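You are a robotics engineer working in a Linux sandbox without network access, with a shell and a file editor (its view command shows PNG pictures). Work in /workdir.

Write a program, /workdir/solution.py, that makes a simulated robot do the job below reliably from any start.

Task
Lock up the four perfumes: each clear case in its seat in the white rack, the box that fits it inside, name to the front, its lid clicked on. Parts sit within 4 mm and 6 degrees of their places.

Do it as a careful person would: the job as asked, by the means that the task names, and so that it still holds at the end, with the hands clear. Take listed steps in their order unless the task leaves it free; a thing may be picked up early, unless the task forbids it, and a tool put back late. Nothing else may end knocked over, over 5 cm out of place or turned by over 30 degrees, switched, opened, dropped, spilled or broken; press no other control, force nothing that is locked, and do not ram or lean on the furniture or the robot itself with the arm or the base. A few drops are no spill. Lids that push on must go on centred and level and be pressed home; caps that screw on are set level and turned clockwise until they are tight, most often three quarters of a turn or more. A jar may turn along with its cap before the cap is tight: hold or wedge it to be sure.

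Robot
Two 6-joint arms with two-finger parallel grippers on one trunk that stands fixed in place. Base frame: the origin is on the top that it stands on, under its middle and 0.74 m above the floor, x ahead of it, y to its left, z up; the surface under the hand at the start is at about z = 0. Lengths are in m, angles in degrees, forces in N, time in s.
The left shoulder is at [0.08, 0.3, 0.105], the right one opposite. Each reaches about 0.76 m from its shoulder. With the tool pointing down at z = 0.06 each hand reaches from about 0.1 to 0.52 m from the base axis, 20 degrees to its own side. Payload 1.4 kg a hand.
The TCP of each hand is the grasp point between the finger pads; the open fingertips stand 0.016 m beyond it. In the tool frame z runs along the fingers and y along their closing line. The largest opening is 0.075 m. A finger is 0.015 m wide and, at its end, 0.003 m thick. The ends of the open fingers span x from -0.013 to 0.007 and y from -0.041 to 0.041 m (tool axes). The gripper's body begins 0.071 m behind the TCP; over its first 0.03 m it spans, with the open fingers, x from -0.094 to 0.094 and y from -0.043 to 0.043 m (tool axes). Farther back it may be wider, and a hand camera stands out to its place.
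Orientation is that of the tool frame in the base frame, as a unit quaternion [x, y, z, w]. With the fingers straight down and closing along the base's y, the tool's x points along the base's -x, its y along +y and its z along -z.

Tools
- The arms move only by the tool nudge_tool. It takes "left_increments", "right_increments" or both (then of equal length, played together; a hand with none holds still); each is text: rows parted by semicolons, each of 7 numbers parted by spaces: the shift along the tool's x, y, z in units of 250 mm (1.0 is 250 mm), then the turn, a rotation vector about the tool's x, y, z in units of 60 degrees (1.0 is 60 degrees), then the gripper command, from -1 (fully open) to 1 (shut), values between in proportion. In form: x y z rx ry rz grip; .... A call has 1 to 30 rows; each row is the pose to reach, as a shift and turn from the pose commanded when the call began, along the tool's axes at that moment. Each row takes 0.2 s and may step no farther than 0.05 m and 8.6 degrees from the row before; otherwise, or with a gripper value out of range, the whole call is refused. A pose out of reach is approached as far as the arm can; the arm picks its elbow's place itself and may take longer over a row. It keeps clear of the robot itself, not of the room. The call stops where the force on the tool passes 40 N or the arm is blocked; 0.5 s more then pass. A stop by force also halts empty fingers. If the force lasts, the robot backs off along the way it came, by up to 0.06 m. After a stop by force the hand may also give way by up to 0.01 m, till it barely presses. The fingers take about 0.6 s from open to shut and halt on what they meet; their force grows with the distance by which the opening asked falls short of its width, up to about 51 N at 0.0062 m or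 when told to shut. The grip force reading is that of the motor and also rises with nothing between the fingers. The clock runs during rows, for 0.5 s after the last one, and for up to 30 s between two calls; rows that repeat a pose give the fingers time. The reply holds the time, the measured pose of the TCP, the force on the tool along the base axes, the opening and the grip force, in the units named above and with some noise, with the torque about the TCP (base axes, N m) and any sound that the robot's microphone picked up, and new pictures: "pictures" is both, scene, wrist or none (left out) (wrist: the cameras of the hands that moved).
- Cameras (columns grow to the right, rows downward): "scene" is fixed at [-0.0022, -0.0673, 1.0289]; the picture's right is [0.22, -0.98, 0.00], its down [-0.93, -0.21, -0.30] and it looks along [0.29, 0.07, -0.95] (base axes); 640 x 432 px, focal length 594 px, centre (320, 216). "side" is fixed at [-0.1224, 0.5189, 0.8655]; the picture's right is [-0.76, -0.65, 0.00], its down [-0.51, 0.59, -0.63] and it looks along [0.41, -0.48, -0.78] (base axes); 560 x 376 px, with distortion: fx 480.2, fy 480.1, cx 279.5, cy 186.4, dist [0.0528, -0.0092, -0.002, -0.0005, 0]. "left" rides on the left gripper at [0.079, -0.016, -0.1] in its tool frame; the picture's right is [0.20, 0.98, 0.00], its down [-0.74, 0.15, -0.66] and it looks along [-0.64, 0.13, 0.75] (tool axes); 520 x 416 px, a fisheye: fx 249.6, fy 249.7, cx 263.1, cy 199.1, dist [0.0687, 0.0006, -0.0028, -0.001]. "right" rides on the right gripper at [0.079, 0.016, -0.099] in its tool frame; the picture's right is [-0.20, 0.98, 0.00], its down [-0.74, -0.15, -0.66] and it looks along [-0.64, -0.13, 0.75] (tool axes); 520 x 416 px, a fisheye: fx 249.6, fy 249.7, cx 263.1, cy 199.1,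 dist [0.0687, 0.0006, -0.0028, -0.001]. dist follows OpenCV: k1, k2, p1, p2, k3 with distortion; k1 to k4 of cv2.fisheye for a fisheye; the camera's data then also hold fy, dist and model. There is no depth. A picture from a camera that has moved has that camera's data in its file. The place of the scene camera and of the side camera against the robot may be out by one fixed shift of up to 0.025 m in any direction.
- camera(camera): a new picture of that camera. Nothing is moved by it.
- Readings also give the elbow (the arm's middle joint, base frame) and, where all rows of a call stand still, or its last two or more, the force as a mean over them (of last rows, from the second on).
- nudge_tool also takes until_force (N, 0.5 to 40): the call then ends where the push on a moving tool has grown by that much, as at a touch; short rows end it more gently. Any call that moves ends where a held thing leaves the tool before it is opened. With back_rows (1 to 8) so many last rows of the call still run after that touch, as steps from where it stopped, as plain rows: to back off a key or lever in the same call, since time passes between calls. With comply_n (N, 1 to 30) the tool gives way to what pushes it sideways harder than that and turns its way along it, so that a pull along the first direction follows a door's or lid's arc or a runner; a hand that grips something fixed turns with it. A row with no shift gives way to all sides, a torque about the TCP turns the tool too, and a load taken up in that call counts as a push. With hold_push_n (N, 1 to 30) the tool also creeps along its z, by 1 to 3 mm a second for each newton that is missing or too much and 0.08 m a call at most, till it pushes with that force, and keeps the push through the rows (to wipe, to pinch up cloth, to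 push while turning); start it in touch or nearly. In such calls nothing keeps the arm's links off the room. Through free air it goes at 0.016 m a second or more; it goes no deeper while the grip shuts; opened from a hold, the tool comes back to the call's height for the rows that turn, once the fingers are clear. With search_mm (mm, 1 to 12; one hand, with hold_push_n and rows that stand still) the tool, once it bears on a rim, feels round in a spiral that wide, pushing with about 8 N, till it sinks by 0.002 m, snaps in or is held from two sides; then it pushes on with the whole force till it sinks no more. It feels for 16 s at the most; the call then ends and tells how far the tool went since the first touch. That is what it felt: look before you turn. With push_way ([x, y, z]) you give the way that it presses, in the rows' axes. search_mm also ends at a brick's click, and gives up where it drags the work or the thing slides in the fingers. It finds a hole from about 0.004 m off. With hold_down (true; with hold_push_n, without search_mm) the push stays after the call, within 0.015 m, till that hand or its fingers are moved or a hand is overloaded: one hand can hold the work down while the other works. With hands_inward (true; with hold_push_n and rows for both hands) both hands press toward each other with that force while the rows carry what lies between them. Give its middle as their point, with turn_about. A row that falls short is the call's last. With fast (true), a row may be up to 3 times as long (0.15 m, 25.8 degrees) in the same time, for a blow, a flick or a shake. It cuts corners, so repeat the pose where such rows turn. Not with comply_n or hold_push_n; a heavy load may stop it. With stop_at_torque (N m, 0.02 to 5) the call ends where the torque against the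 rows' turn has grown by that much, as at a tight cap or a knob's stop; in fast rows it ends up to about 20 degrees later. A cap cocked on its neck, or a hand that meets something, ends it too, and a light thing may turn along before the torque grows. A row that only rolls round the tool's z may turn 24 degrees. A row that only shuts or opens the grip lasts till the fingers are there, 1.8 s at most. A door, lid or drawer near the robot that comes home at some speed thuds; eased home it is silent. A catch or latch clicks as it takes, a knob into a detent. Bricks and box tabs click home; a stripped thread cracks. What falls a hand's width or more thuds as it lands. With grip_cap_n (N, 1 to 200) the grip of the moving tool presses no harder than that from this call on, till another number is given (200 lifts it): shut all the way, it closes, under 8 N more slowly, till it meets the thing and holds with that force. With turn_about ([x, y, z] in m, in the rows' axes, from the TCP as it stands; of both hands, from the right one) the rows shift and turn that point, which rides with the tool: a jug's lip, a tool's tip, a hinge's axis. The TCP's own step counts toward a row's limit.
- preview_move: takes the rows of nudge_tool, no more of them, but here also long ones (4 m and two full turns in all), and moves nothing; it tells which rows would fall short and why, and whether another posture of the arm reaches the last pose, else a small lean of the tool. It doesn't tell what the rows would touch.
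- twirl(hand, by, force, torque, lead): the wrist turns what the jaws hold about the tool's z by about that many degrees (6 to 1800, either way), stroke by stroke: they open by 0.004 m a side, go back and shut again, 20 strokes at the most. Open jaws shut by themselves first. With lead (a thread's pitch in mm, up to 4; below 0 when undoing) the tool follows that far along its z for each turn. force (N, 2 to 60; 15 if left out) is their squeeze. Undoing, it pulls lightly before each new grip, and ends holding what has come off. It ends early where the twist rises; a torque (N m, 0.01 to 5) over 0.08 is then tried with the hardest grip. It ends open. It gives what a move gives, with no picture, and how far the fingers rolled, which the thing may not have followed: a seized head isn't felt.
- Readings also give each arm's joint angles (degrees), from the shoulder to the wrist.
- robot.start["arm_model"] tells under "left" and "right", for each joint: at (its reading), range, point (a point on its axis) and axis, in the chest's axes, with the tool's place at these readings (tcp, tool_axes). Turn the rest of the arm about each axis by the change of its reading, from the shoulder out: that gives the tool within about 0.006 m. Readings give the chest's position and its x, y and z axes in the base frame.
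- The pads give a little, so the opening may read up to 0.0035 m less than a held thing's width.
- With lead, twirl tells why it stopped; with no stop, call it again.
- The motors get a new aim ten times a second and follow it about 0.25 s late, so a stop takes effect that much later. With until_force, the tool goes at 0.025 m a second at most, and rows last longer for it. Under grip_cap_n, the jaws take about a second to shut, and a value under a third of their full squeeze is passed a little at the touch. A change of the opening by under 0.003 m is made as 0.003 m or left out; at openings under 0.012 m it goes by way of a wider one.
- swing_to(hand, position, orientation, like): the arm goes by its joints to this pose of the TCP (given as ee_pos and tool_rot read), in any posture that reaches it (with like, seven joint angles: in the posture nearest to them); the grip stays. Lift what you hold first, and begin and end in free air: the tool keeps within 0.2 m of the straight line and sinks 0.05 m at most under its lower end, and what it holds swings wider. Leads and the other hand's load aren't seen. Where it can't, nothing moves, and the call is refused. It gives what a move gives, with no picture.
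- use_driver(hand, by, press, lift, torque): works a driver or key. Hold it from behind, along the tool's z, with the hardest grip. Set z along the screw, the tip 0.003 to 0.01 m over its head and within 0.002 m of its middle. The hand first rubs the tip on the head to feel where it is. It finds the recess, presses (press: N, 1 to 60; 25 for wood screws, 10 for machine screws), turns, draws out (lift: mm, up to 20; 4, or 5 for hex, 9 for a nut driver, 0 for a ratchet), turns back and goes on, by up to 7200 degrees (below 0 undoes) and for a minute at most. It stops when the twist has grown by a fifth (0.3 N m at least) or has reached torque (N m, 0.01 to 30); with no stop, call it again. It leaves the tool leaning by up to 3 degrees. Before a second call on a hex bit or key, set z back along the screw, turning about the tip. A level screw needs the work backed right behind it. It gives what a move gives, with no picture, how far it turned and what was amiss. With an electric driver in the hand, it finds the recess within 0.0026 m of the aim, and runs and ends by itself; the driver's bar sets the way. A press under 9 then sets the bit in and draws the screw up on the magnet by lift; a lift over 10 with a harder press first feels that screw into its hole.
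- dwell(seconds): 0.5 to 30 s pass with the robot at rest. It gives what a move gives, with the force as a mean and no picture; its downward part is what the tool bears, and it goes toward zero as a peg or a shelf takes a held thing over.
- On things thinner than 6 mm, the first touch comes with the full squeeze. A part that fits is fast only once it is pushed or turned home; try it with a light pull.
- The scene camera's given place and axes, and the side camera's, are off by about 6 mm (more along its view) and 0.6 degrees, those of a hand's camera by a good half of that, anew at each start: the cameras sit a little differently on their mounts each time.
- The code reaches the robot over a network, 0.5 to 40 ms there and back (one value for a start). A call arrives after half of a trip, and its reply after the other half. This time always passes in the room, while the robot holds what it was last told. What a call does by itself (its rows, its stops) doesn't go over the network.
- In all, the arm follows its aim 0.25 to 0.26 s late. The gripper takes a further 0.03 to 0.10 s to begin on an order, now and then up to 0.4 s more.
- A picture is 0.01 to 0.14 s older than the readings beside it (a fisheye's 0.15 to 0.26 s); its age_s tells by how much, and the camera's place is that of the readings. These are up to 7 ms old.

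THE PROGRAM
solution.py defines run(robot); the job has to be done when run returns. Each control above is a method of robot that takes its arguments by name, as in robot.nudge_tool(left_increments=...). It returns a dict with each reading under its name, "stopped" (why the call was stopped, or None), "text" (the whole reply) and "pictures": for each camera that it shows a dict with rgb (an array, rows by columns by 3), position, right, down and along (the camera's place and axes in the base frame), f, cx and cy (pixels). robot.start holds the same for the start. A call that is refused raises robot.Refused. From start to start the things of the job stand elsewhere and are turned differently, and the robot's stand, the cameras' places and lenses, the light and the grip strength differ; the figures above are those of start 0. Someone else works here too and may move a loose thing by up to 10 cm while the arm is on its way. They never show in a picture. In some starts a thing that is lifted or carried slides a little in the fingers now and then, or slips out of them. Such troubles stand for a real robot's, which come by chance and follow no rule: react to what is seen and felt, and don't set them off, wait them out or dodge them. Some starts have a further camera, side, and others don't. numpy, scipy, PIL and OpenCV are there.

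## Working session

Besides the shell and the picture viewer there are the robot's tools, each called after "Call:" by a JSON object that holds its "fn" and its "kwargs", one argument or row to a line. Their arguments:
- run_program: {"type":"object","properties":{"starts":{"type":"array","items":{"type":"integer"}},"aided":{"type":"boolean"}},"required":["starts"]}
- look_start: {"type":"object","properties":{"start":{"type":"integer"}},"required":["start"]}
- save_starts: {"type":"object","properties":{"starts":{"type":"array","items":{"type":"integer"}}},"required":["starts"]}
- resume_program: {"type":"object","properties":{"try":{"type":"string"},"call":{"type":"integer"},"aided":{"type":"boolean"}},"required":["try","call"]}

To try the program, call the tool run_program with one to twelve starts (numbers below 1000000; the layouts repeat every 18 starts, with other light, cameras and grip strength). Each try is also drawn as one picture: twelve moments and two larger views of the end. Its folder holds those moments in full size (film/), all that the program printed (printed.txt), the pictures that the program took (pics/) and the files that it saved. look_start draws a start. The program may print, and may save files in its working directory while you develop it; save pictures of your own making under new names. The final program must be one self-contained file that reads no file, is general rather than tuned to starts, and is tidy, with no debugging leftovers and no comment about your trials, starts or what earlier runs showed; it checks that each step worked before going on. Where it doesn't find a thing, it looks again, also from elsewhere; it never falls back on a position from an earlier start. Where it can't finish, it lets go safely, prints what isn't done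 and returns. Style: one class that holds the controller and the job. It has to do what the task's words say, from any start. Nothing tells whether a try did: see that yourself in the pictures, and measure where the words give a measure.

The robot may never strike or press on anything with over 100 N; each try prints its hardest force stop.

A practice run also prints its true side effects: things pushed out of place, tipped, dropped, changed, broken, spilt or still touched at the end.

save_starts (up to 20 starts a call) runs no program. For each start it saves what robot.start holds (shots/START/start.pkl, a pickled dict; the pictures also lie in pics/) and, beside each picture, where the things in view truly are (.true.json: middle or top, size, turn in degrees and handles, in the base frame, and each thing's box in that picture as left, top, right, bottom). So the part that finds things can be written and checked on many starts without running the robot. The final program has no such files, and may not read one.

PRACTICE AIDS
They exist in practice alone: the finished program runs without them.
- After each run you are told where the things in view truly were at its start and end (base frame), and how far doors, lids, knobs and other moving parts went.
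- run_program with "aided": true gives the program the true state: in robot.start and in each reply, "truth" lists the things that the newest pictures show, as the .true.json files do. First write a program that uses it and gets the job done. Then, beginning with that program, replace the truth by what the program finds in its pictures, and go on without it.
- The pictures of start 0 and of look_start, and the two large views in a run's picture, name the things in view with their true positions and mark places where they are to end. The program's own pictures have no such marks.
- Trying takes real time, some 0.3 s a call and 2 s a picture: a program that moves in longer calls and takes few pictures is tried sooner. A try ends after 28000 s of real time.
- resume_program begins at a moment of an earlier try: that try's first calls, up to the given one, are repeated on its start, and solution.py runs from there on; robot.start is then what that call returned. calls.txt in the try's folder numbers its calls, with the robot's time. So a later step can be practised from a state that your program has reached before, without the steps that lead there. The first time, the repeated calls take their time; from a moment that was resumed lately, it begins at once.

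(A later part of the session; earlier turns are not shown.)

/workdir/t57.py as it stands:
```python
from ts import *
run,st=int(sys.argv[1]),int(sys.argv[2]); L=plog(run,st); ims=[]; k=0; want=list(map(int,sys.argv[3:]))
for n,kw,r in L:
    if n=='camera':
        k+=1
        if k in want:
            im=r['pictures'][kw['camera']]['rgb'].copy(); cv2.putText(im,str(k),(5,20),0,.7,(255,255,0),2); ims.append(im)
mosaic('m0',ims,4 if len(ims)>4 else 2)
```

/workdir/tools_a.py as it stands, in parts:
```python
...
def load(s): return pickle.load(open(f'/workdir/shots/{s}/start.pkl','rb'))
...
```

```bash
cd /workdir; export OMP_NUM_THREADS=1 OPENBLAS_NUM_THREADS=1; python3 t57.py 27 1019 80 81 82 83 84 85 87 89; cat tr.py
```

```text
# replay from a checkpoint with the logged replies: R=replay(run,st,ck) -> P whose robot plays the log
from ts import *
class Tape:
    Refused=KeyError
    def __init__(s,L,i): s.L,s.i,s.start=L,i,load(0)
    def __getattr__(s,name):
        def call(**kw):
            s.i+=1; n,k,r=s.L[s.i]
            if n!=name or n=='camera' and k!=kw or n=='nudge_tool' and set(k)!=set(kw): raise EOFError((s.i,n,name))
            return r
        return call
def replay(run,st,n):
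    pics,d,T=pickle.load(open(f'/workdir/runs/{run:03d}_start{st}/ck_{n}.pkl','rb'))
    P=PerfumeLocker(Tape(plog(run,st),n))
    for k,t in d['things'].items():
        t.outline=P.things[k].outline
        if not hasattr(t,'quarter'): t.quarter=P.things[k].quarter if len(t.sides)==len(P.things[k].sides) else None
    P.__dict__.update(d); return P
def lostpics(run,st,n,name,count=3):
    """state after the first views of a search, with their pictures"""
    P=replay(run,st,n); L=P.robot.L; pics=[]; i=n
    while len(pics)<count:
        i+=1; nm,k,r=L[i]
        if nm=='camera': P.robot.i=i-1; pics.append(P.picture(k['camera'])); P.track(pics[-1]); pics[-1].truth=tmap(r.get('truth',[]))
        elif 'text' in r:
            P.reply=r
            for h in SIDE: P.arm_moved(h,[P.readings(h)])
    return P,pics
if __name__=='__main__':
    run,st,n=map(int,sys.argv[1:4]); name=sys.argv[4].replace('_',' '); P,pics=lostpics(run,st,n,name); t=P.things[name]
    x,y=np.clip(P.pose(name)[:2,3],(.15,-.45),(.55,.45)); r=.15; t0=time.time()
    ok=P.find_lost(t,pics,(max(x-r,.03),min(x+r,.7),max(y-r,-.62),min(y+r,.62))); print(ok,'%.1fs'%(time.time()-t0),(P.pose(name)@[0,0,t.size[2]/2,1])[:3]*1000,P.pose(name)[2,2],np.arctan2(*P.pose(name)[1::-1,0])/DEG,[(p.truth[name]['centre'],p.truth[name]['yaw']) for p in pics if name in p.truth][:1])
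    ims=[]
    for p in pics:
        P.recall(p.hand,p); f=P.measure(p,t,P.slack(t)); R=60; sc=4
        c=P.project(p,(inv(P.camera_pose(p))@P.pose(name)@[0,0,t.size[2]*.5,1])[:3]); raw=canvas(p,sc,False); im=canvas(p,sc,True)
        if f: drawfit(im,f,sc)
        x=int(np.clip(c[0]-R,0,520-2*R))*sc; y=int(np.clip(c[1]-R,0,416-2*R))*sc
        ims+=[i[y:y+2*R*sc,x:x+2*R*sc] for i in (raw,im)]
    mosaic('m0',ims[::2]+ims[1::2],3)
```

View /workdir/v/m0.png

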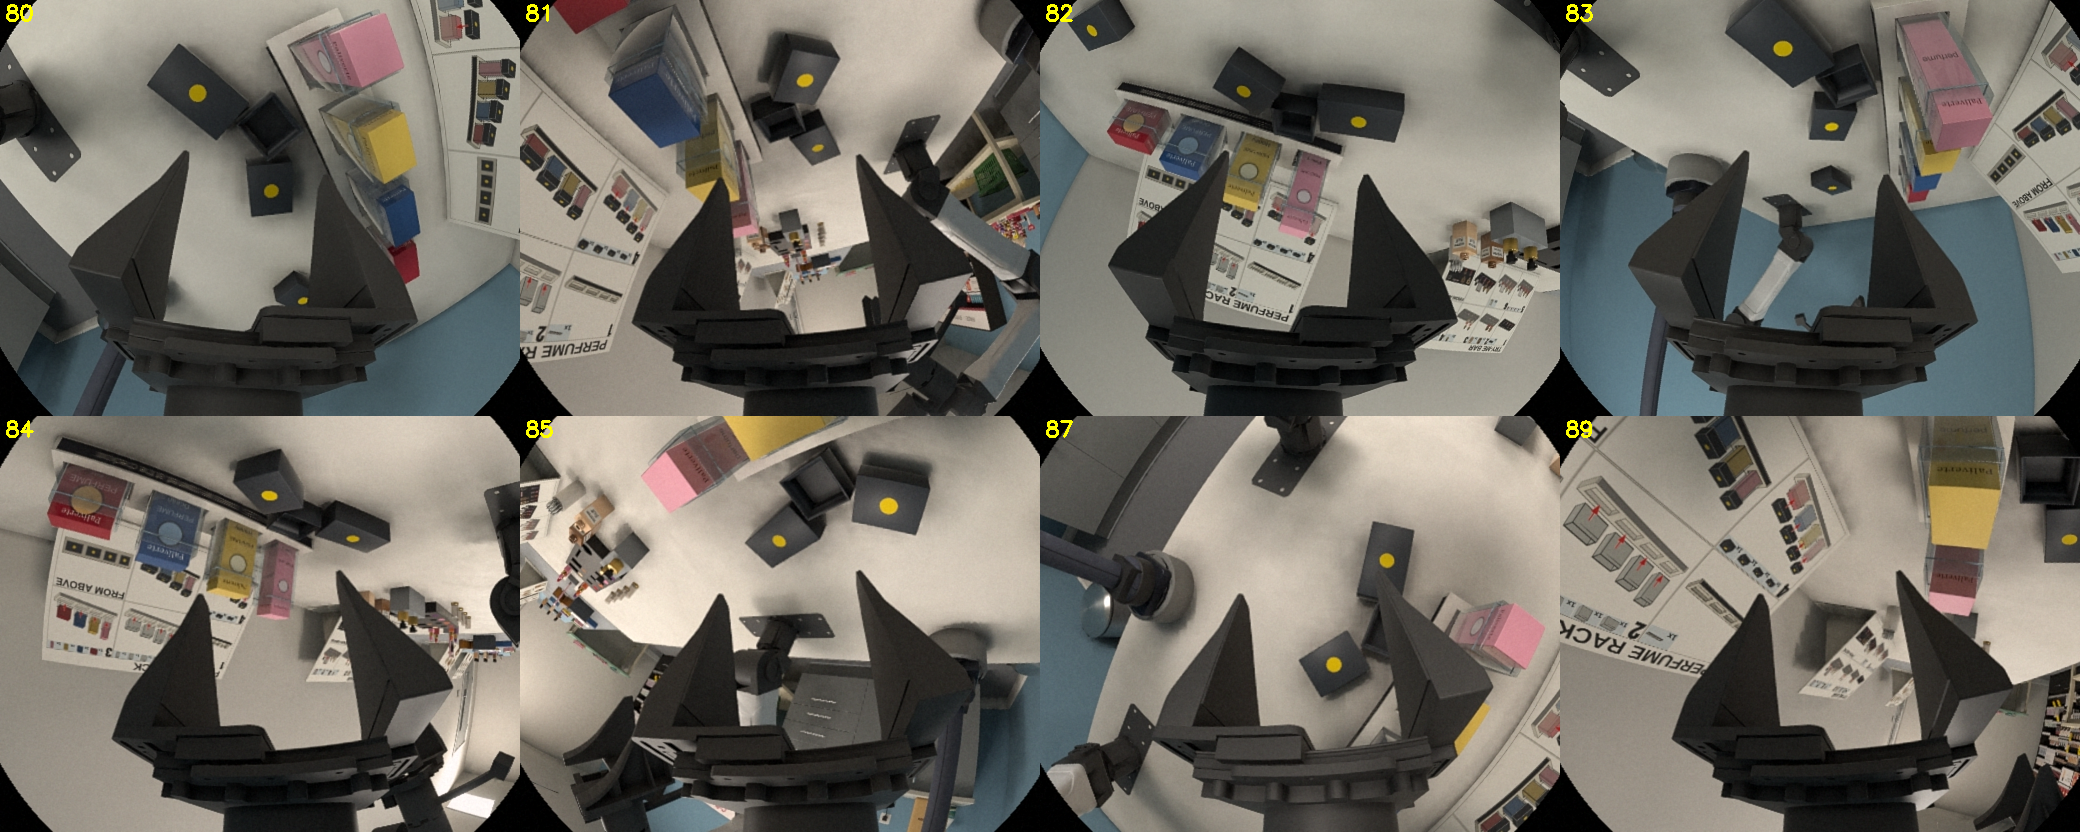

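```bash
cd /workdir; cat src/p3.py
```

```text
    # ------------------------------------------------------------------ planning

    @staticmethod
    def hand_points(opening):
        """Points on the hand with the radius to keep round each, in tool axes."""
        points = [(0.079, 0, -0.1, 0.024), (0.04, 0, -0.125, 0.012), (0, 0, -0.125, 0.012),
                  (-0.044, 0, -0.125, 0.036), (-0.044, 0, -0.165, 0.04)]
        for s in (-1, 1):
            for z, back, thick in ((0.016, -0.007, 0.003), (0, -0.014, 0.007), (-0.016, -0.024, 0.012),
                                   (-0.033, -0.035, 0.017), (-0.052, -0.048, 0.023), (-0.071, -0.09, 0.023)):
                points += [(x, s * (opening / 2 + y), z, 0) for x in (0.007, back) for y in (0, thick)]
            points += [(x, s * 0.032, -0.085, 0.014) for x in (-0.082, -0.056, -0.03, -0.005)]
        points += [(x, 0, -0.085, 0.014) for x in (-0.082, -0.044, -0.005)]
        return np.array(points)

    def arm_points(self, hand, q):
        """Points along the arm's links with their radii."""
        frames = chain(hand, q + self.mean[hand, 'zero'])
        local = ((1, [(0, 0, 0.09), (0, 0, 0.18), (0, 0, 0.264)], 0.05),
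                 (2, [(0.07, 0, 0.06), (0.13, 0, 0.06), (0.19, 0, 0.06), (0.245, 0, 0.06)], 0.042),
                 (3, [(0.074, 0, 0), (0.074, 0, 0.04)], 0.042))
        points = np.concatenate([apply(self.mean[hand, 'base'] @ frames[k], np.array(p)) for k, p, _ in local], -2)
        return points, np.concatenate([np.full(len(p), radius) for _, p, radius in local])

    def arm_blocks(self, hand, q, berth=0):
        """Blocks (pose, size) that cover an arm and a berth round it."""
        points, radii = self.arm_points(hand, q)
        blocks = [(shift(*(p - [0, 0, r])), (2 * r,) * 3) for p, r in zip(points, radii + berth)]
        return blocks + [(self.hand_pose(hand, q) @ shift(0.005, 0, -0.2 - berth), np.add((0.2, 0.13, 0.22), [2 * berth, 2 * berth, berth]))]

    def obstacles(self, hand, ignore=(), other_arm=PARK):
        """Blocks (pose, size) that the hand must not touch."""
        blocks = [(shift(0, 0, -1), (4, 4, 1))] + [(shift(x, y, 0), size) for x, y, size in STAND]
        blocks += self.arm_blocks(OTHER[hand], other_arm)
        blocks.append((shift(0.4, self.pose('rack')[1, 3] - 1.02, 0), (2, 1, 1)))
        blocks.append((shift(1.19, 0, 0), (1, 3, 1)))
        blocks.append((shift(0.4, self.clutter + 0.5, 0), (2, 1, 0.11)))
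        blocks.append((shift(0.96, self.clutter + 0.5, 0), (1, 1, 0.28)))
        ignore = {*ignore, self.arms[hand].held} - {None}
        return blocks + [self.block(t) for t in self.things.values() if t.found and not ignore & {t.name, t.parent}]

    def clearance(self, hand, poses, opening, blocks, held=None):
        """For each tool pose, the least gap between the arm and the blocks.

        held gives the points of a thing in the hand, in tool axes.
        """
        local = self.hand_points(opening)
        if held is not None:
            local = np.vstack([local, np.pad(held, ((0, 0), (0, 1)))])
        links, link_radii = self.arm_points(hand, self.hand_joints(hand, poses))
        gap = np.full(poses.shape[:-2], 0.05)
        for points, radii in ((apply(poses, local[:, :3]), local[:, 3]), (links[..., 2:, :], link_radii[2:])):
            flat = points.reshape(-1, 3)
            middle, reach = (flat.max(0) + flat.min(0)) / 2, np.linalg.norm(np.ptp(flat, axis=0)) / 2
            for T, size in blocks:
                if box_distance(middle, T, size) < reach + 0.1:
                    gap = np.minimum(gap, (box_distance(points, T, size) - radii).min(-1))
        return gap

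    def held_points(self, hand):
        name = self.arms[hand].held
        return None if name is None else apply(self.mean[name], box_points(self.things[name].size, (4, 3, 5)))

    @staticmethod
    def strain(q, spare=0):
        """A cost for postures near the joints' limits; infinite where no room is left to spare."""
        room = np.minimum(q - LOW, HIGH - q) / DEG - [2, 2, 2, 3.5, 12, 3.5]
        cost = (np.clip(1 - room / [10, 10, 25, 6, 30, 8], 0, None) ** 2).sum(-1) * 2
        return np.where((room < spare * np.array([2, 2, 8, 2.5, 4, 5])).any(-1), np.inf, cost + 0.05 * ((q - PARK)[..., 4:] ** 2).sum(-1))

    def grasps(self, thing):
        """All ways to hold a thing, as the tool's poses in its frame. The first is the present one, if it is held."""
        sink, axes, rows = {'case': 0.008, 'box': 0.004, 'lid': 0.005}[thing.kind], np.eye(3), []
        for closing in np.flatnonzero(thing.size < 0.0725):
            for out in (sign * axes[face] for face in range(3) if face != closing for sign in (1, -1)):
                point = [0, 0, thing.size[2] / 2] + out * (thing.size / 2 - sink)
                for y in (axes[closing], -axes[closing]):
                    square = frame(np.c_[np.cross(y, -out), y, -out], point)
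                    rows += [(square @ turn(1, -tilt), tilt) for tilt in np.arange(-50, 61, 5) * DEG]
        pose, tilt = (np.array(column) for column in zip(*rows))
        body = self.hand_points(OPEN)
        body = body[body[:, 3] > 0]
        free = (box_distance(apply(pose, body[:, :3]), np.eye(4), thing.size) - body[:, 3]).min(-1) > 0.008
        pose, tilt = pose[free], tilt[free]
        top = (pose @ turn(1, tilt))[:, 2, 2] < -0.9
        if thing.parent in SIDE:
            now = inv(self.mean[thing.name])
            nearest = np.linalg.norm((pose - now)[:, :3] * [1, 1, 1, 50], axis=(1, 2)).argmin()
            pose, tilt, top = np.vstack([now[None], pose]), np.r_[tilt[nearest], tilt], np.r_[top[nearest], top]
        width = thing.size[np.abs(pose[:, :3, 1]).argmax(1)]
        cost = 3 * (width > 0.066) + 2 * (width > 0.07) + 0.3 * (width > 0.05) + 0.2 * ((tilt - 15 * DEG) / (25 * DEG)) ** 2
        cost += min(thing.setbacks, 4) / 2 * self.random.random(len(cost))
        return SimpleNamespace(pose=pose, tilt=tilt, top=top, width=width, cost=cost)

    @staticmethod
    def stations(poses, rise):
        """For tool poses at a thing: these, the poses drawn back from it, and those lifted with it."""
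        return np.stack([poses, poses @ shift(0, 0, -0.045), shift(0, 0, rise) @ poses])

    def reach_cost(self, hand, poses, rise, spare):
        strain = self.strain(self.hand_joints(hand, self.stations(poses, rise)), spare).max(0)
        return np.where(poses[..., 2, 2] > -0.3, np.inf, strain)

    def station_cost(self, hand, poses, widths, rise, blocks, spare):
        """The cost of taking or leaving a thing with each of these tool poses.

        With spare, there has to be room for the errors of the steps that come before.
        """
        cost = self.reach_cost(hand, poses, rise, spare)
        for width in set(widths):
            k = np.flatnonzero(np.isfinite(cost) & (widths == width))
            if len(k):
                stations = self.stations(poses[k], rise)
                gap = self.clearance(hand, stations, min(width + 0.012, OPEN), blocks).min(0)
                body = self.clearance(hand, stations, 0.02, blocks[1:]).min(0)
                cost[k] += np.where(gap < 0.002 + 0.003 * spare, np.inf, 3 * np.clip(1 - gap / 0.012, 0, 1) ** 2
                                    + 2 * np.clip(1 - body / 0.02, 0, 1) ** 2)
        return cost

    def goal(self, thing):
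        """What a thing goes into or onto, its pose there, and how far it travels once it has entered."""
        case, box = self.mates(thing)
        if thing.kind == 'case':
            return 'rack', shift(SEATS[thing.index], 0, SEAT_FLOOR), RACK_SIZE[2] - SEAT_FLOOR
        if thing.kind == 'box':
            backward = self.pose(case.name)[:3, 0] @ self.pose('rack')[:3, 0] < 0
            return case.name, shift(0, 0, CASE_FLOOR) @ turn(2, backward * np.pi), case.size[2] - CASE_FLOOR
        foot = case.size[2] - LID_OVERLAP
        return case.name, shift(0, 0, foot), CASE_FLOOR + box.size[2] - foot

    def halves(self, thing):
        """The half turns that a thing may have at its goal. A box faces the front, also where it rides in its case."""
        _, box = self.mates(thing)
        if box.parent == thing.name:
            return [int(self.mean[box.name][0, 0] < 0)]
        return [0] if thing is box else [0, 1]

    def goal_options(self, hand, thing, grasps):
        """For each grasp, the cost of putting the thing in its place, and the half turn to do it with."""
        parent, pose, depth = self.goal(thing)
        blocks = self.obstacles(hand, [thing.name, parent][:1 + (thing.kind != 'case')])
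        foot = inv(grasps.pose)[:, 0, 3] + 0.02 * np.cos(grasps.tilt)
        sight = 1.5 * np.clip((foot - 0.07) / 0.015, 0, None) ** 2 + 0.5 * ((grasps.tilt - 20 * DEG) / (20 * DEG)) ** 2
        sight += (thing.kind == 'lid') * np.clip((grasps.tilt - 30 * DEG) / (6 * DEG), 0, None)
        costs = np.full((2, len(sight)), np.inf)
        present = (np.arange(len(sight)) == 0) & (thing.parent in SIDE)
        for half in self.halves(thing):
            tools = self.pose(parent) @ pose @ turn(2, half * np.pi) @ grasps.pose
            for k, spare in ((grasps.top & ~present, 0.5), (grasps.top & present & (not thing.bad_grip), 0)):
                costs[half, k] = self.station_cost(hand, tools[k], grasps.width[k], depth + 0.02, blocks, spare)
        return costs.min(0) + sight, costs.argmin(0)

    def rise(self, thing):
        """How far a thing has to be lifted to be well clear of the table and of whatever it stands in."""
        points, rises = apply(self.pose(thing.name), box_points(thing.size, (4, 3, 9))), np.arange(0.02, 0.12, 0.005)
        hollow = [t for t in self.things.values() if t.found and t.kind == 'case' and t is not thing]
        inside = [any(box_distance(points + [0, 0, rise], self.pose(t.name), t.size).min() < -0.003 for t in hollow) for rise in rises]
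        return rises[np.argmin(inside)] + 0.01

    def pick_options(self, hand, thing, grasps):
        """For each grasp, the cost of picking the thing up where it is, and the tool's pose for that."""
        leans = np.array([0, 6, -6, 12, -12, 18, -18]) * DEG
        poses = self.pose(thing.name) @ grasps.pose @ turn(1, grasps.tilt) @ turn(0, leans)[:, None] @ turn(1, -grasps.tilt)
        costs = np.full(poses.shape[:2], np.inf)
        if thing.parent in SIDE:
            costs[0, 0] = 0 if thing.parent == hand else np.inf
        else:
            blocks, rise = self.obstacles(hand, [thing.name]), self.rise(thing)
            for k, lean in enumerate(leans):
                left = (costs.min(0) > 2) & (grasps.width + 0.1 * abs(lean) < OPEN)
                costs[k, left] = abs(lean) / (4 * DEG) + self.station_cost(hand, poses[k, left], grasps.width[left], rise, blocks, 0)
        return costs.min(0) + grasps.cost, poses[costs.argmin(0), np.arange(costs.shape[1])]

    def stands(self, thing, grasps):
        """Random poses in which the thing can be set down on the table.

        Returns them with the cost of a stop there, and what it costs each hand at least to reach them with each grasp.
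        """
        x, y = np.meshgrid(np.arange(0.12, 0.52, 0.01), np.arange(-0.4, 0.44, 0.01))
        spots = np.c_[x.ravel(), y.ravel(), np.full(x.size, 0.01)]
        blocks = [b for b in self.obstacles('left', [thing.name])[1:] if b[0][2, 3] < 0.08]
        room = np.min([box_distance(spots, T, size) for T, size in blocks], 0)
        hand_points, upright = self.hand_points(OPEN), not thing.fallen
        poses, stops, costs = [], [], []
        for number, rest in enumerate(rests(thing)[:1 if upright else 6]):
            gap = room - np.hypot(*(np.abs(rest[:2, :3]) @ thing.size)) / 2
            k = self.random.choice(np.flatnonzero(gap >= min(0.015, gap.max())), 150 if number else 700)
            pose = shift(spots[k, 0], spots[k, 1], 0) @ turn(2, self.random.uniform(-np.pi, np.pi, len(k))) @ rest
            if thing.stand is not None and np.allclose(thing.stand[2], rest[2], atol=0.002):
                pose[0], gap[k[0]] = thing.stand, 0.06
            tools = rest @ grasps.pose
            low = (apply(tools, hand_points[:, :3])[..., 2] - hand_points[:, 3]).min(1)
            usable = (tools[:, 2, 2] < -0.3) & (low > 0.002)
            cost = np.full((len(k), len(SIDE), len(tools)), np.inf)
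            for h, hand in enumerate(SIDE):
                cost[:, h, usable] = self.reach_cost(hand, pose[:, None] @ grasps.pose[usable], 0.03, 1)
            poses.append(pose)
            stops.append(REGRIP + np.clip(1 - gap[k] / 0.06, 0, 1))
            costs.append(cost.reshape(len(k), -1))
        return np.concatenate(poses), np.concatenate(stops), np.concatenate(costs)

    def plan(self, thing):
        """The next step for a thing on its cheapest way to the goal, with stops on the table to be gripped anew.

        There is none for a thing that is too hemmed in to be gripped.
        """
        grasps = self.grasps(thing)
        count, hands = len(grasps.pose), list(SIDE)
        pick, tools = map(np.concatenate, zip(*(self.pick_options(hand, thing, grasps) for hand in hands)))
        goal, halves = map(np.concatenate, zip(*(self.goal_options(hand, thing, grasps) for hand in hands)))

        def step(way, stand=None):
            return SimpleNamespace(hand=hands[way // count], width=grasps.width[way % count], tool=tools[way],
                                   half=halves[way], stand=stand)

        if (pick + goal).min() < REGRIP + 1:
            return step((pick + goal).argmin())
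        held = thing.parent in SIDE
        grasps.pose[0] = grasps.pose[0] @ shift(0, 0, -0.006 * held)  # the fingertips may brush the table at a stop
        stands, stop, reach = self.stands(thing, grasps)
        blocks, unchecked = [self.obstacles(hand, [thing.name]) for hand in hands], np.ones(len(stands), bool)
        extra = np.tile(grasps.cost, len(hands))
        extra[::count] += np.inf if held else 0
        for doubt in np.linspace(0, 2.5, 120) ** 2:
            ahead = goal
            for _ in range(5 if thing.fallen else 2):
                onward = (reach + (extra + ahead)).min(1) + stop + doubt * unchecked
                ahead = np.minimum(goal, (reach + onward[:, None]).min(0))
            first = way = (pick + ahead).argmin()
            if not np.isfinite(pick[way] + ahead[way]):
                break
            path = []
            while goal[way] > ahead[way] and len(path) < 5:
                path.append((reach[:, way] + onward).argmin())
                way = (reach[path[-1]] + extra + ahead).argmin()
            if not unchecked[path].any():
                return step(first, stands[path[0]] if path else None)
            for k in {k for k in path if unchecked[k]}:
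                reach[k] = np.concatenate([self.station_cost(hand, stands[k] @ grasps.pose, grasps.width, 0.03, b, 1)
                                           for hand, b in zip(hands, blocks)])
                unchecked[k] = False
        if np.isfinite(pick + goal).any():
            return step((pick + goal).argmin())
        way = hands.index(thing.parent) * count if held else 0
        for k in np.argsort(reach[:, way] + stop)[:100 * held]:
            tool = stands[k] @ grasps.pose[:1]
            if np.isfinite(self.station_cost(thing.parent, tool, grasps.width[:1], 0.03, blocks[way // count], 0)[0]):
                return step(way, stands[k])
        if held or np.isinf(goal).all():
            raise Trouble('there is no way to its place')
        return None

    def plan_drag(self, thing):
        """A hand, the pose that sets its shut fingertips on top of a thing, and a shift toward more room."""
        middle = self.pose(thing.name) @ shift(0, 0, thing.size[2] / 2)
        top = middle[:3, 3] + [0, 0, (thing.size / 2 / (np.abs(middle[2, :3]) + 1e-6)).min()]
        ways = apply(turn(2, np.arange(36) * 10 * DEG), np.array([[0.05, 0, 0]]))
        points = apply(self.pose(thing.name), box_points(thing.size, (4, 4, 4))) + np.linspace(0.25, 1, 4)[:, None, None, None] * ways
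        room = np.min([box_distance(points, T, size).min(-1) for T, size in self.obstacles('left', [thing.name])[1:]], 0)
        worth = np.minimum(room, 5 * room).mean(0) - 0.2 * np.linalg.norm((top + ways[:, 0])[:, :2] - [0.25, 0], axis=1)
        way = shift(*ways[(worth + self.random.normal(0, 0.001 * thing.setbacks, len(ways))).argmax(), 0])
        yaw, tilt = self.random.uniform([0, -20], [360, 45], (400, 2)).T * DEG
        tools = shift(*top) @ turn(2, yaw) @ turn(1, np.pi - tilt) @ shift(0, 0, -FINGERTIPS[0, 2])
        costs = np.array([sum(self.station_cost(hand, poses, 0 * tilt, 0.03, self.obstacles(hand, [thing.name]), 0)
                              for poses in (tools, way @ tools)) + (tilt / 0.5) ** 2 for hand in SIDE])
        if np.isinf(costs).all():
            raise Trouble('it is out of reach')
        hand, k = np.unravel_index(costs.argmin(), costs.shape)
        return list(SIDE)[hand], tools[k], way

    def viewpoint(self, point, wish):
        """A free hand and its readings for a good view of a point; wish gives the cost of directions from there.

        The other arm is taken to be parked, unless it holds something; then it is left room to lower that.
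        """
        options = []
        for hand, arm in self.arms.items():
            if arm.held is None:
                other = self.arms[OTHER[hand]]
                blocks = self.obstacles(hand, (), other.q if other.held else PARK)
                if other.held:
                    berth = 0.03 + 0.003 * self.things[other.held].setbacks
                    blocks += self.arm_blocks(OTHER[hand], other.q + np.array([0, 7, 2, 0, 0, 0]) * DEG, berth)
                azimuth, roll, slant, far = self.random.uniform([0, 0, 0.2, 0], [6.3, 6.3, 1.15, 1], (6000, 4)).T
                distance = 0.2 + 0.3 * far ** 2
                cameras = shift(*point) @ turn(2, azimuth) @ turn(0, np.pi - slant) @ turn(2, roll) @ shift(0, 0, -distance)
                tools = cameras @ turn(0, -18 * DEG) @ inv(arm.camera)
                q = self.hand_joints(hand, tools)
                cost = self.strain(q) + wish(unit(cameras[:, :3, 3] - point)) + 0.2 * np.abs(q - arm.q).max(1) + 5 * distance
                k = np.flatnonzero(np.isfinite(cost) & (tools[:, 2, 3] > 0.16) & (cameras[:, 2, 3] > 0.17))
                k = k[np.argsort(cost[k])[:400]]
                if len(k):
                    k = k[self.clearance(hand, tools[k], OPEN, blocks) > 0.025][:40]
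                for j in k:
                    near = point + 0.25 * (cameras[j, :3, 3] - point)
                    options.append((cost[j] + 2 * ~self.unhidden(cameras[j, :3, 3], near[None], None)[0], hand, q[j]))
        if not options:
            raise Trouble('no place to look from')
        return min(options, key=lambda o: o[0])[1:]

    def route(self, hand, end):
        """A free path in the joints from where the arm is to the readings end."""
        arm = self.arms[hand]
        start, blocks, held = arm.q, self.obstacles(hand, (), self.arms[OTHER[hand]].q), self.held_points(hand)
        ends = self.hand_pose(hand, np.array([start, end]))
        end_gaps = self.clearance(hand, ends, arm.opening, blocks, held)

        def lack(path):
            q = np.vstack([np.linspace(a, b, int(np.abs(b - a).max() / 0.05) + 2) for a, b in zip(path, path[1:])])
            poses = self.hand_pose(hand, q)
            away = np.linalg.norm(poses[:, None, :3, 3] - ends[:, :3, 3], axis=-1)
            wanted = np.minimum((end_gaps - 0.002 + 0.2 * away).min(1), 0.02)
            return (wanted - self.clearance(hand, poses, arm.opening, blocks, held)).max()

        paths = [np.array([start, end])]
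        for a, b in ((0.12, 0.12), (0.3, 0.12), (0.12, 0.3), (0.3, 0.3), (0.5, 0.5), (0.8, 0.8)):
            paths.append(np.array([start, raised(start, a), raised(end, b), end]))
        for _ in range(60):
            vias = [raised(q, self.random.uniform(0.05, 0.8)) + self.random.normal(0, 0.12, 6) for q in (start, end)]
            paths.append(np.array([start, *np.clip(vias, LOW + 0.07, HIGH - 0.07), end]))
        lacks = []
        for path in paths:
            lacks.append(lack(path))
            if lacks[-1] <= 0:
                return path
        if min(lacks) > 0.008:
            raise Trouble('no free path')
        return paths[np.argmin(lacks)]
```

```bash
cd /workdir; cat src/p0.py src/p1.py
```

```text
"""Lock up four perfumes: cases into the rack, boxes into the cases, lids clicked on.

The hand cameras do all the seeing. The edges of each thing are fitted in every picture, and one
Kalman filter holds the poses of the things together with the errors of both arms.
A thing's frame lies in the middle of its foot: x along its width, -y to its front, z up.
"""
from types import SimpleNamespace

import cv2
import numpy as np
from scipy.ndimage import gaussian_filter
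from scipy.optimize import least_squares
from scipy.spatial.transform import Rotation

DEG = np.pi / 180
SIDE = {'left': 1, 'right': -1}
OTHER = {'left': 'right', 'right': 'left'}

# The parts, from the tall set to the squat one.
SETS = ('tall', 'slim', 'broad', 'squat')
SIZES = {'case': [(0.045 + 0.012 * i, 0.043, 0.108 - 0.016 * i) for i in range(4)],
         'box': [(0.036 + 0.012 * i, 0.034, 0.118 - 0.016 * i) for i in range(4)],
         'lid': [(0.051 + 0.012 * i, 0.049, 0.029) for i in range(4)]}
RACK_SIZE = (0.36, 0.08, 0.022)
LEAFLET_SIZE, BOARD = (0.42, 0.193, 0.265), (0.42, 0.1, 0.3)
SEATS = (-0.1425, -0.0655, 0.0235, 0.1245)
SEAT_FLOOR = 0.008
CASE_FLOOR = 0.004
LID_OVERLAP = 0.0065

# What the parts look like.
CORNER, STEP, LINE = range(3)
STRIP = (0.349, 0.016)
SEAT_ROOM, CHAMFER = 0.00125, 0.0015
RINGS, RING_INSET = (0.0011, 0.0109), 0.0005
ROUNDING = {'case': (0.5, 0), 'box': (0.1, 0.00023), 'lid': (0.34, 0.00011)}  # how far corners seem cut: pixels, m
DOT = 0.008
DISC, LABEL = 0.62, (0.08, 0.38)
BOX_COLOURS = ((24, 0.25, 0.7), (-80, 0.35, 1.5), (126, 0.4, 1.5), (13, 0.7, 2.5))

# The arms.
LINKS = ((0.02, 0, 0), (0, 0, 0.264), (0.245, 0, 0.06), (0.074, 0, 0), (0, 0, 0), (0.1663, 0, -0.044))
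LOW = np.array([-75, -80, 20, -88, 2, -118]) * DEG
HIGH = np.array([110, 110, 172, 88, 178, 118]) * DEG
BAND = np.array([0.4, 1.2, 1.05, 1.45, 1.35, 0.85]) * DEG
SCATTER = np.array([0.1, 0.15, 0.22, 0.15, 0.15, 0.15]) * DEG
STIFFNESS = np.array([80, 80, 80, 10, 10, 10])
PARK = np.array([0, -39, 102, 78, 90, 0]) * DEG
SURVEY = np.array([[0, -39, 102, 78, 90, 0], [28, -18, 97, 62, 120, -100], [62, -17, 98, 71, 114, 33],
                   [26, -25, 101, 76, 109, 85], [8, -25, 114, 68, 51, 85], [-22, -41, 109, 76, 70, 84]]) * DEG
OPEN = 0.075
FINGERTIPS = np.array([[0.006, -0.039, 0.0142], [0.006, 0.039, 0.0142]])
GRIP = {'case': 30, 'box': 22, 'lid': 35}
SQUASH = 0.0003
TOLERANCE = {'case': 0.0006, 'box': 0.0008, 'lid': 0.0005}
HOPS = ((0, 0), (0, 0), (0.0016, 0), (-0.0016, 0), (0, 0.0014), (0, -0.0014))  # toward the camera and across its view
REGRIP = 2.5
PATIENCE, ROUNDS = 12, 3

# The robot's stand and the arms' feet: (x, y, size).
STAND = ((0, 0, (0.12, 0.12, 0.08)), (0, 0, (0.06, 0.06, 1)), (0.06, 0.3, (0.08, 0.2, 0.02)), (0.06, -0.3, (0.08, 0.2, 0.02)),
         (0.06, 0.3, (0.13, 0.12, 0.16)), (0.06, -0.3, (0.13, 0.12, 0.16)))


def shift(x, y, z):
    """Pure translations; the arguments may be arrays."""
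    p = np.stack(np.broadcast_arrays(x, y, z), -1)
    T = np.tile(np.eye(4), p.shape[:-1] + (1, 1))
    T[..., :3, 3] = p
    return T


def turn(axis, angle):
    """Pure rotations about a coordinate axis; the angle may be an array."""
    T = np.tile(np.eye(4), np.shape(angle) + (1, 1))
    i, j = (axis + 1) % 3, (axis + 2) % 3
    T[..., i, i] = T[..., j, j] = np.cos(angle)
    T[..., j, i] = np.sin(angle)
    T[..., i, j] = -T[..., j, i]
    return T


def frame(rotation, position):
    T = np.eye(4)
    T[:3, :3], T[:3, 3] = rotation, position
    return T


def inv(T):
    out = np.array(T)
    out[..., :3, :3] = np.swapaxes(T[..., :3, :3], -1, -2)
    out[..., :3, 3:] = -out[..., :3, :3] @ T[..., :3, 3:]
    return out


def apply(T, points):
    return points @ np.swapaxes(T[..., :3, :3], -1, -2) + T[..., None, :3, 3]


def from_twist(d):
    """The pose that has the translation d[:3] and the rotation vector d[3:]."""
    return frame(Rotation.from_rotvec(d[3:]).as_matrix(), d[:3])


def to_twist(T):
    return np.r_[T[:3, 3], Rotation.from_matrix(T[:3, :3]).as_rotvec()]


def adjoint(T):
    """Carries a small twist from the frame T into the frame in which T is given."""
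    A = np.zeros((6, 6))
    A[:3, :3] = A[3:, 3:] = T[:3, :3]
    A[:3, 3:] = np.cross(T[:3, 3], T[:3, :3].T).T
    return A


def unit(v):
    return v / (np.linalg.norm(v, axis=-1, keepdims=True) + 1e-12)


def spread(position, degrees):
    """Six standard deviations from those of the position (m) and of the rotation (degrees)."""
    return np.r_[np.broadcast_to(position, 3), np.broadcast_to(degrees, 3) * DEG]


def chain(hand, q):
    """The frames of the six joints and of the tool, by the readings q."""
    s = SIDE[hand]
    angles = (q - np.array([0, 0, 90, 0, 90, 0]) * DEG) * [-s, 1, 1, 1, s, -s]
    T, frames = shift(0.06, 0.3 * s, 0.105), []
    for k, axis in enumerate((2, 1, 1, 1, 2, 0)):
        frames.append(T @ turn(axis, angles[..., k]))
        T = frames[-1] @ shift(*LINKS[k])
    return frames + [T @ turn(1, np.pi / 2)]


def jacobian(hand, q):
    """The tool's twist, in its own axes, for a turn of each joint."""
    s = SIDE[hand]
    *joints, tool = chain(hand, q)
    return np.stack([sign * adjoint(inv(tool) @ T)[:, 3 + axis]
                     for T, axis, sign in zip(joints, (2, 1, 1, 1, 2, 0), (-s, 1, 1, 1, s, -s))], 1)


def joints_for(hand, T):
    """Inverse kinematics. Out of reach, the elbow comes out straight, which is past its limit."""
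    s, x, y, z = SIDE[hand], T[..., :3, 0], T[..., :3, 1], T[..., :3, 2]
    wrist = T[..., :3, 3] - 0.1663 * z - 0.044 * x - [0.06, 0.3 * s, 0.105]
    azimuth = np.arctan2(wrist[..., 1], wrist[..., 0])
    c, n = np.cos(azimuth), np.sin(azimuth)
    pitch = np.arctan2(-z[..., 2], c * z[..., 0] + n * z[..., 1])
    yaw = np.arcsin(np.clip(c * z[..., 1] - n * z[..., 0], -1, 1))
    out = np.hypot(wrist[..., 0], wrist[..., 1]) - 0.02 - 0.074 * np.cos(pitch)
    up = wrist[..., 2] + 0.074 * np.sin(pitch)
    d, upper, fore = np.hypot(out, up), 0.264, np.hypot(0.245, 0.06)
    shoulder = np.arctan2(out, up) - np.arccos(np.clip((d * d + upper ** 2 - fore ** 2) / (2 * d * upper), -1, 1))
    elbow = np.arccos(np.clip((d * d - upper ** 2 - fore ** 2) / (2 * fore * upper), -1, 1)) + np.arctan2(0.06, 0.245)
    top = np.stack([c * np.sin(pitch), n * np.sin(pitch), np.cos(pitch)], -1)
    roll = np.arctan2((y * top).sum(-1), -(x * top).sum(-1))
    return np.stack([-s * azimuth, shoulder, elbow, pitch - shoulder - elbow + np.pi / 2,
                     np.pi / 2 + s * yaw, -s * roll], -1)


def raised(q, share):
    """Readings drawn up and back by this share of the way to the parking posture."""
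    return q + share * (PARK - q) * [0, 1, 1, 1, 0.5, 0]


def box_distance(points, T, size):
    """Signed distance of points from a block that stands on the origin of T."""
    half = np.asarray(size) / 2
    d = np.abs((points - T[:3, 3]) @ T[:3, :3] - [0, 0, half[2]]) - half
    return np.linalg.norm(np.maximum(d, 0), axis=-1) + np.minimum(d.max(-1), 0)


def box_points(size, counts):
    """A grid of points through a block, corners included."""
    axes = [np.linspace(-0.5, 0.5, n) * s for n, s in zip(counts, size)]
    return np.stack(np.meshgrid(*axes), -1).reshape(-1, 3) + [0, 0, size[2] / 2]


def sameness(ways, directions):
    """A cost for looking from these ways, after the given directions have been tried."""
    return 3 * np.exp(6 * (ways @ np.transpose(directions) - 1)).sum(1)


def rests(thing):
    """The six ways in which a thing can rest on the table, upright first, with its middle over the origin."""
    turns = [np.eye(4), turn(0, np.pi / 2), turn(1, np.pi / 2), turn(0, np.pi), turn(0, -np.pi / 2), turn(1, -np.pi / 2)]
    return [shift(0, 0, np.abs(T[2, :3]) @ thing.size / 2) @ T @ shift(0, 0, -thing.size[2] / 2) for T in turns]


class Trouble(Exception):
    """A step did not work and has to be begun anew."""


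class PerfumeLocker:
    STRAY = spread(0.0008, 0.2)

    def __init__(self, robot):
        self.robot = robot
        self.reply = robot.start
        self.random = np.random.default_rng(0)
        self.arms, self.things, self.snapped, self.clutter = {}, {}, False, 0.55
        self.mean, self.slot, self.cov = {}, {}, np.zeros((0, 0))
        for hand in SIDE:
            q = self.readings(hand)
            self.arms[hand] = SimpleNamespace(
                q=q, aim=q.copy(), side=np.zeros(6), opening=OPEN, grip=-1.0, held=None, camera=None, white=None,
                adrift=False, centre=0.0, lead=np.array([BAND, BAND]) - np.array([0, 0, 0.3, 0.35, 0, 0]) * DEG)
            self.add_state((hand, 'zero'), np.zeros(6), np.full(6, 2 * DEG))
            self.add_state((hand, 'play'), np.array([0.15, 0, 0, 0.25, 0.25, 0.25]) * DEG, np.full(6, 0.1 * DEG))
            self.add_state((hand, 'base'), np.eye(4), spread(0.01, 0.8))
            self.add_state((hand, 'mount'), np.eye(4), spread(0.004, 1.5))
            self.add_state((hand, 'stray'), np.eye(4), self.STRAY)
        self.add_thing('rack', 'rack', None, RACK_SIZE)
        self.add_thing('leaflet', 'leaflet', None, LEAFLET_SIZE)
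        for kind, sizes in SIZES.items():
            for index, size in enumerate(sizes):
                self.add_thing(f'{SETS[index]} {kind}', kind, index, size)

    def add_thing(self, name, kind, index, size):
        """A thing's sides are the other frames that fit its outline; its marks tell how likely each of them is.

        Where two of its lengths are nearly the same, a quarter turn leads to another side.
        """
        thing = self.things[name] = SimpleNamespace(
            name=name, kind=kind, index=index, size=np.array(size), outline=self.outline(kind, size), parent=None,
            found=False, fallen=False, done=False, setbacks=0, stand=None, bad_grip=False)
        middle, axis = shift(0, 0, size[2] / 2), 1 if abs(size[0] - size[2]) < 0.005 else 2
        square = abs(size[0] - size[3 - axis]) < 0.005
        thing.sides = np.array([middle @ turn(axis, k * np.pi / 2) @ turn(0, over) @ inv(middle)
                                for over in ((0,) if kind == 'case' else (0, np.pi))
                                for k in range(0, 4 if kind == 'box' else 2, 1 if square else 2)])
        thing.quarter = thing.sides[1] if square else None
        thing.marks = np.zeros(len(thing.sides))
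        self.add_state(name, np.eye(4), np.zeros(6))

    def mates(self, thing):
        """The case and the box of a thing's set."""
        return [self.things[f'{SETS[thing.index]} {kind}'] for kind in ('case', 'box')]

    def readings(self, hand):
        return np.delete(self.reply[hand + '_joint angles'], 2) * DEG

    # ------------------------------------------------------------------ the filter

    def add_state(self, key, value, sigma):
        n = len(self.cov)
        self.mean[key], self.slot[key] = value, slice(n, n + 6)
        self.cov = np.pad(self.cov, (0, 6))
        self.loosen(key, sigma)

    def loosen(self, key, sigma):
        """Adds doubt: six standard deviations, or a matrix whose columns are independent errors."""
        root = np.diag(sigma) if sigma.ndim == 1 else sigma
        self.cov[self.slot[key], self.slot[key]] += root @ root.T

    def slack(self, thing):
        """How a thing may shift unseen: between the fingers, in its place or on the table."""
        if thing.parent in SIDE:
            return adjoint(inv(self.mean[thing.name])) * spread([0.003, 0.0007, 0.003], [0.7, 2, 0.7])
        size = 1 if thing.parent else 3
        return adjoint(frame(self.pose(thing.name)[:3, :3].T, 0)) * spread([0.001, 0.001, 0], [0, 0, 1]) * size

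    def scale_error(self, key, factor):
        self.cov[self.slot[key]] *= factor
        self.cov[:, self.slot[key]] *= factor

    def hand_pose(self, hand, q):
        """Where the tool truly is at the readings q."""
        m = self.mean
        true = q + m[hand, 'zero'] - m[hand, 'play'] * self.arms[hand].side
        return m[hand, 'base'] @ chain(hand, true)[-1] @ m[hand, 'mount'] @ m[hand, 'stray']

    def hand_joints(self, hand, pose, side=0):
        """The readings at which the tool truly has this pose, with the gears' play on this side."""
        m = self.mean
        true = joints_for(hand, inv(m[hand, 'base']) @ pose @ inv(m[hand, 'mount'] @ m[hand, 'stray']))
        return true - m[hand, 'zero'] + m[hand, 'play'] * side

    def pose(self, name):
        if name is None:
            return np.eye(4)
        if name in SIDE:
            return self.hand_pose(name, self.arms[name].q)
        return self.pose(self.things[name].parent) @ self.mean[name]

    def block(self, thing):
        """The pose and size of the block that a thing takes up. The leaflet's is a board that leans back."""
        if thing.kind == 'leaflet':
            return self.pose(thing.name) @ shift(0, -thing.size[1] / 2, 0) @ turn(0, -30 * DEG) @ shift(0, 0.05, 0), np.array(BOARD)
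        return self.pose(thing.name), thing.size

    def sensitivity(self, name):
        """How the pose of a hand or thing, in its own axes, depends on the filter's errors."""
        J = np.zeros((6, len(self.cov)))
        if name in SIDE:
            arm, stray = self.arms[name], self.mean[name, 'stray']
            joints = adjoint(inv(self.mean[name, 'mount'] @ stray)) @ jacobian(name, arm.q + self.mean[name, 'zero'])
            J[:, self.slot[name, 'base']] = adjoint(inv(self.pose(name)) @ self.mean[name, 'base'])
            J[:, self.slot[name, 'zero']] = joints
            J[:, self.slot[name, 'play']] = -joints * arm.side
            J[:, self.slot[name, 'mount']] = adjoint(inv(stray))
            J[:, self.slot[name, 'stray']] = np.eye(6)
        elif name is not None:
            J = adjoint(inv(self.mean[name])) @ self.sensitivity(self.things[name].parent)
            J[:, self.slot[name]] += np.eye(6)
        return J

    def relative(self, base, name):
        """The pose of one thing in the frame of another, and its sensitivity."""
        T = inv(self.pose(base)) @ self.pose(name)
        return T, self.sensitivity(name) - adjoint(inv(T)) @ self.sensitivity(base)

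    def correct(self, J, residual):
        """Takes in measurements that have been scaled to unit noise."""
        gain = np.linalg.solve(J @ self.cov @ J.T + np.eye(len(J)), J @ self.cov).T
        keep = np.eye(len(self.cov)) - gain @ J
        self.cov = keep @ self.cov @ keep.T + gain @ gain.T
        step = gain @ residual
        for key, value in self.mean.items():
            d = step[self.slot[key]]
            self.mean[key] = value + d if value.ndim == 1 else value @ from_twist(d)

    def attach(self, name, parent):
        """From now on the thing rides on this hand or thing (None is the table)."""
        F = np.eye(len(self.cov))
        pose, F[self.slot[name]] = self.relative(parent, name)
        self.mean[name], self.things[name].parent = pose, parent
        self.cov = F @ self.cov @ F.T

    def reset(self, name, parent, pose, sigma):
        """Forgets what was known of a thing and begins with this guess."""
        self.mean[name], self.things[name].parent, self.things[name].found = pose, parent, True
        self.scale_error(name, 0)
        self.loosen(name, sigma)

    def relabel(self, thing, change):
        """Turns a thing's frame to another of its sides."""
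        F = np.eye(len(self.cov))
        F[self.slot[thing.name], self.slot[thing.name]] = adjoint(inv(change))
        self.mean[thing.name], self.cov = self.mean[thing.name] @ change, F @ self.cov @ F.T
        thing.sides = inv(change) @ thing.sides

    def arm_moved(self, hand, path):
        """Follows the gears' play along a path of readings and lets the stray error drift."""
        arm, key, travel = self.arms[hand], (hand, 'stray'), 0
        start = arm.q
        for q in path:
            arm.side = np.clip(arm.side + (q - arm.q) / (0.3 * DEG), -1, 1)
            travel += np.abs(q - arm.q).max()
            arm.q = q
        keep = np.exp(-np.abs(arm.q - start).max() / 0.4 - min(travel, 0.03))
        self.mean[key] = from_twist(keep * to_twist(self.mean[key]))
        self.scale_error(key, keep)
        self.loosen(key, self.STRAY * np.sqrt(1 - keep ** 2))
```

```bash
cd /workdir; cat > t60.py <<'EOF'
import json,glob
for s in range(18):
    T={}
    for f in glob.glob(f'/workdir/shots/{s}/**/*.true.json',recursive=True):
        d=json.load(open(f)); d=d if isinstance(d,list) else d.get('things',d)
        for t in d: T[t['name']]=t
    if s==0: print(list(T))
    key='centre' if 'centre' in next(iter(T.values())) else 'middle'
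    cy=max(t[key][1] for n,t in T.items() if 'case' in n and key in t)
    own=('case','box','lid','rack','leaflet')
    o=sorted((round(t[key][1]-cy-.08,3),n,round(t[key][0],2)) for n,t in T.items() if key in t and not any(w in n for w in own))
    print(s,'clutter %.3f'%(cy+.08),[x for x in o if x[0]>-.3][:4])
EOF
python3 t60.py
```

```text
['perfume rack', 'tall security case', 'perfume box', 'slim security case', 'broad security case', 'squat security case', 'tall case lid', 'slim case lid', 'broad case lid', 'squat case lid', 'buff tester bottle', 'perfume rack leaflet', 'bottle pump']
0 clutter 0.508 [(0.032, 'buff tester bottle', 0.38), (0.045, 'bottle pump', 0.28)]
1 clutter 0.384 [(0.056, 'buff tester bottle', 0.43), (0.069, 'bottle pump', 0.33), (0.101, 'pump holder', 0.33)]
2 clutter 0.412 [(0.028, 'buff tester bottle', 0.43), (0.041, 'bottle pump', 0.33), (0.073, 'pump holder', 0.33)]
3 clutter 0.423 [(0.067, 'buff tester bottle', 0.43), (0.08, 'bottle pump', 0.33), (0.112, 'pump holder', 0.33)]
4 clutter 0.448 [(0.042, 'buff tester bottle', 0.43), (0.055, 'bottle pump', 0.33), (0.087, 'pump holder', 0.33)]
5 clutter 0.518 [(0.022, 'buff tester bottle', 0.43), (0.035, 'bottle pump', 0.33)]
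6 clutter 0.457 [(0.033, 'buff tester bottle', 0.43), (0.046, 'bottle pump', 0.33), (0.078, 'pump holder', 0.33)]
7 clutter 0.437 [(0.003, 'buff tester bottle', 0.43), (0.016, 'bottle pump', 0.33), (0.048, 'pump holder', 0.33)]
8 clutter 0.396 [(0.044, 'buff tester bottle', 0.43), (0.057, 'bottle pump', 0.33), (0.089, 'pump holder', 0.33)]
9 clutter 0.545 [(0.045, 'buff tester bottle', 0.38), (0.058, 'bottle pump', 0.28)]
10 clutter 0.483 [(0.057, 'buff tester bottle', 0.38), (0.07, 'bottle pump', 0.28)]
11 clutter 0.430 [(0.06, 'buff tester bottle', 0.43), (0.073, 'bottle pump', 0.33), (0.105, 'pump holder', 0.33)]
12 clutter 0.424 [(0.016, 'buff tester bottle', 0.38), (0.029, 'bottle pump', 0.28), (0.056, 'swab pot', 0.45)]
13 clutter 0.413 [(0.027, 'buff tester bottle', 0.43), (0.04, 'bottle pump', 0.33), (0.072, 'pump holder', 0.33)]
14 clutter 0.434 [(0.056, 'buff tester bottle', 0.38), (0.069, 'bottle pump', 0.28), (0.096, 'swab pot', 0.45)]
15 clutter 0.476 [(0.064, 'buff tester bottle', 0.43), (0.077, 'bottle pump', 0.33), (0.104, 'swab pot', 0.49)]
16 clutter 0.342 [(0.048, 'buff tester bottle', 0.43), (0.061, 'bottle pump', 0.33), (0.093, 'pump holder', 0.33)]
17 clutter 0.355 [(0.085, 'buff tester bottle', 0.43), (0.098, 'bottle pump', 0.33), (0.13, 'pump holder', 0.33)]
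```

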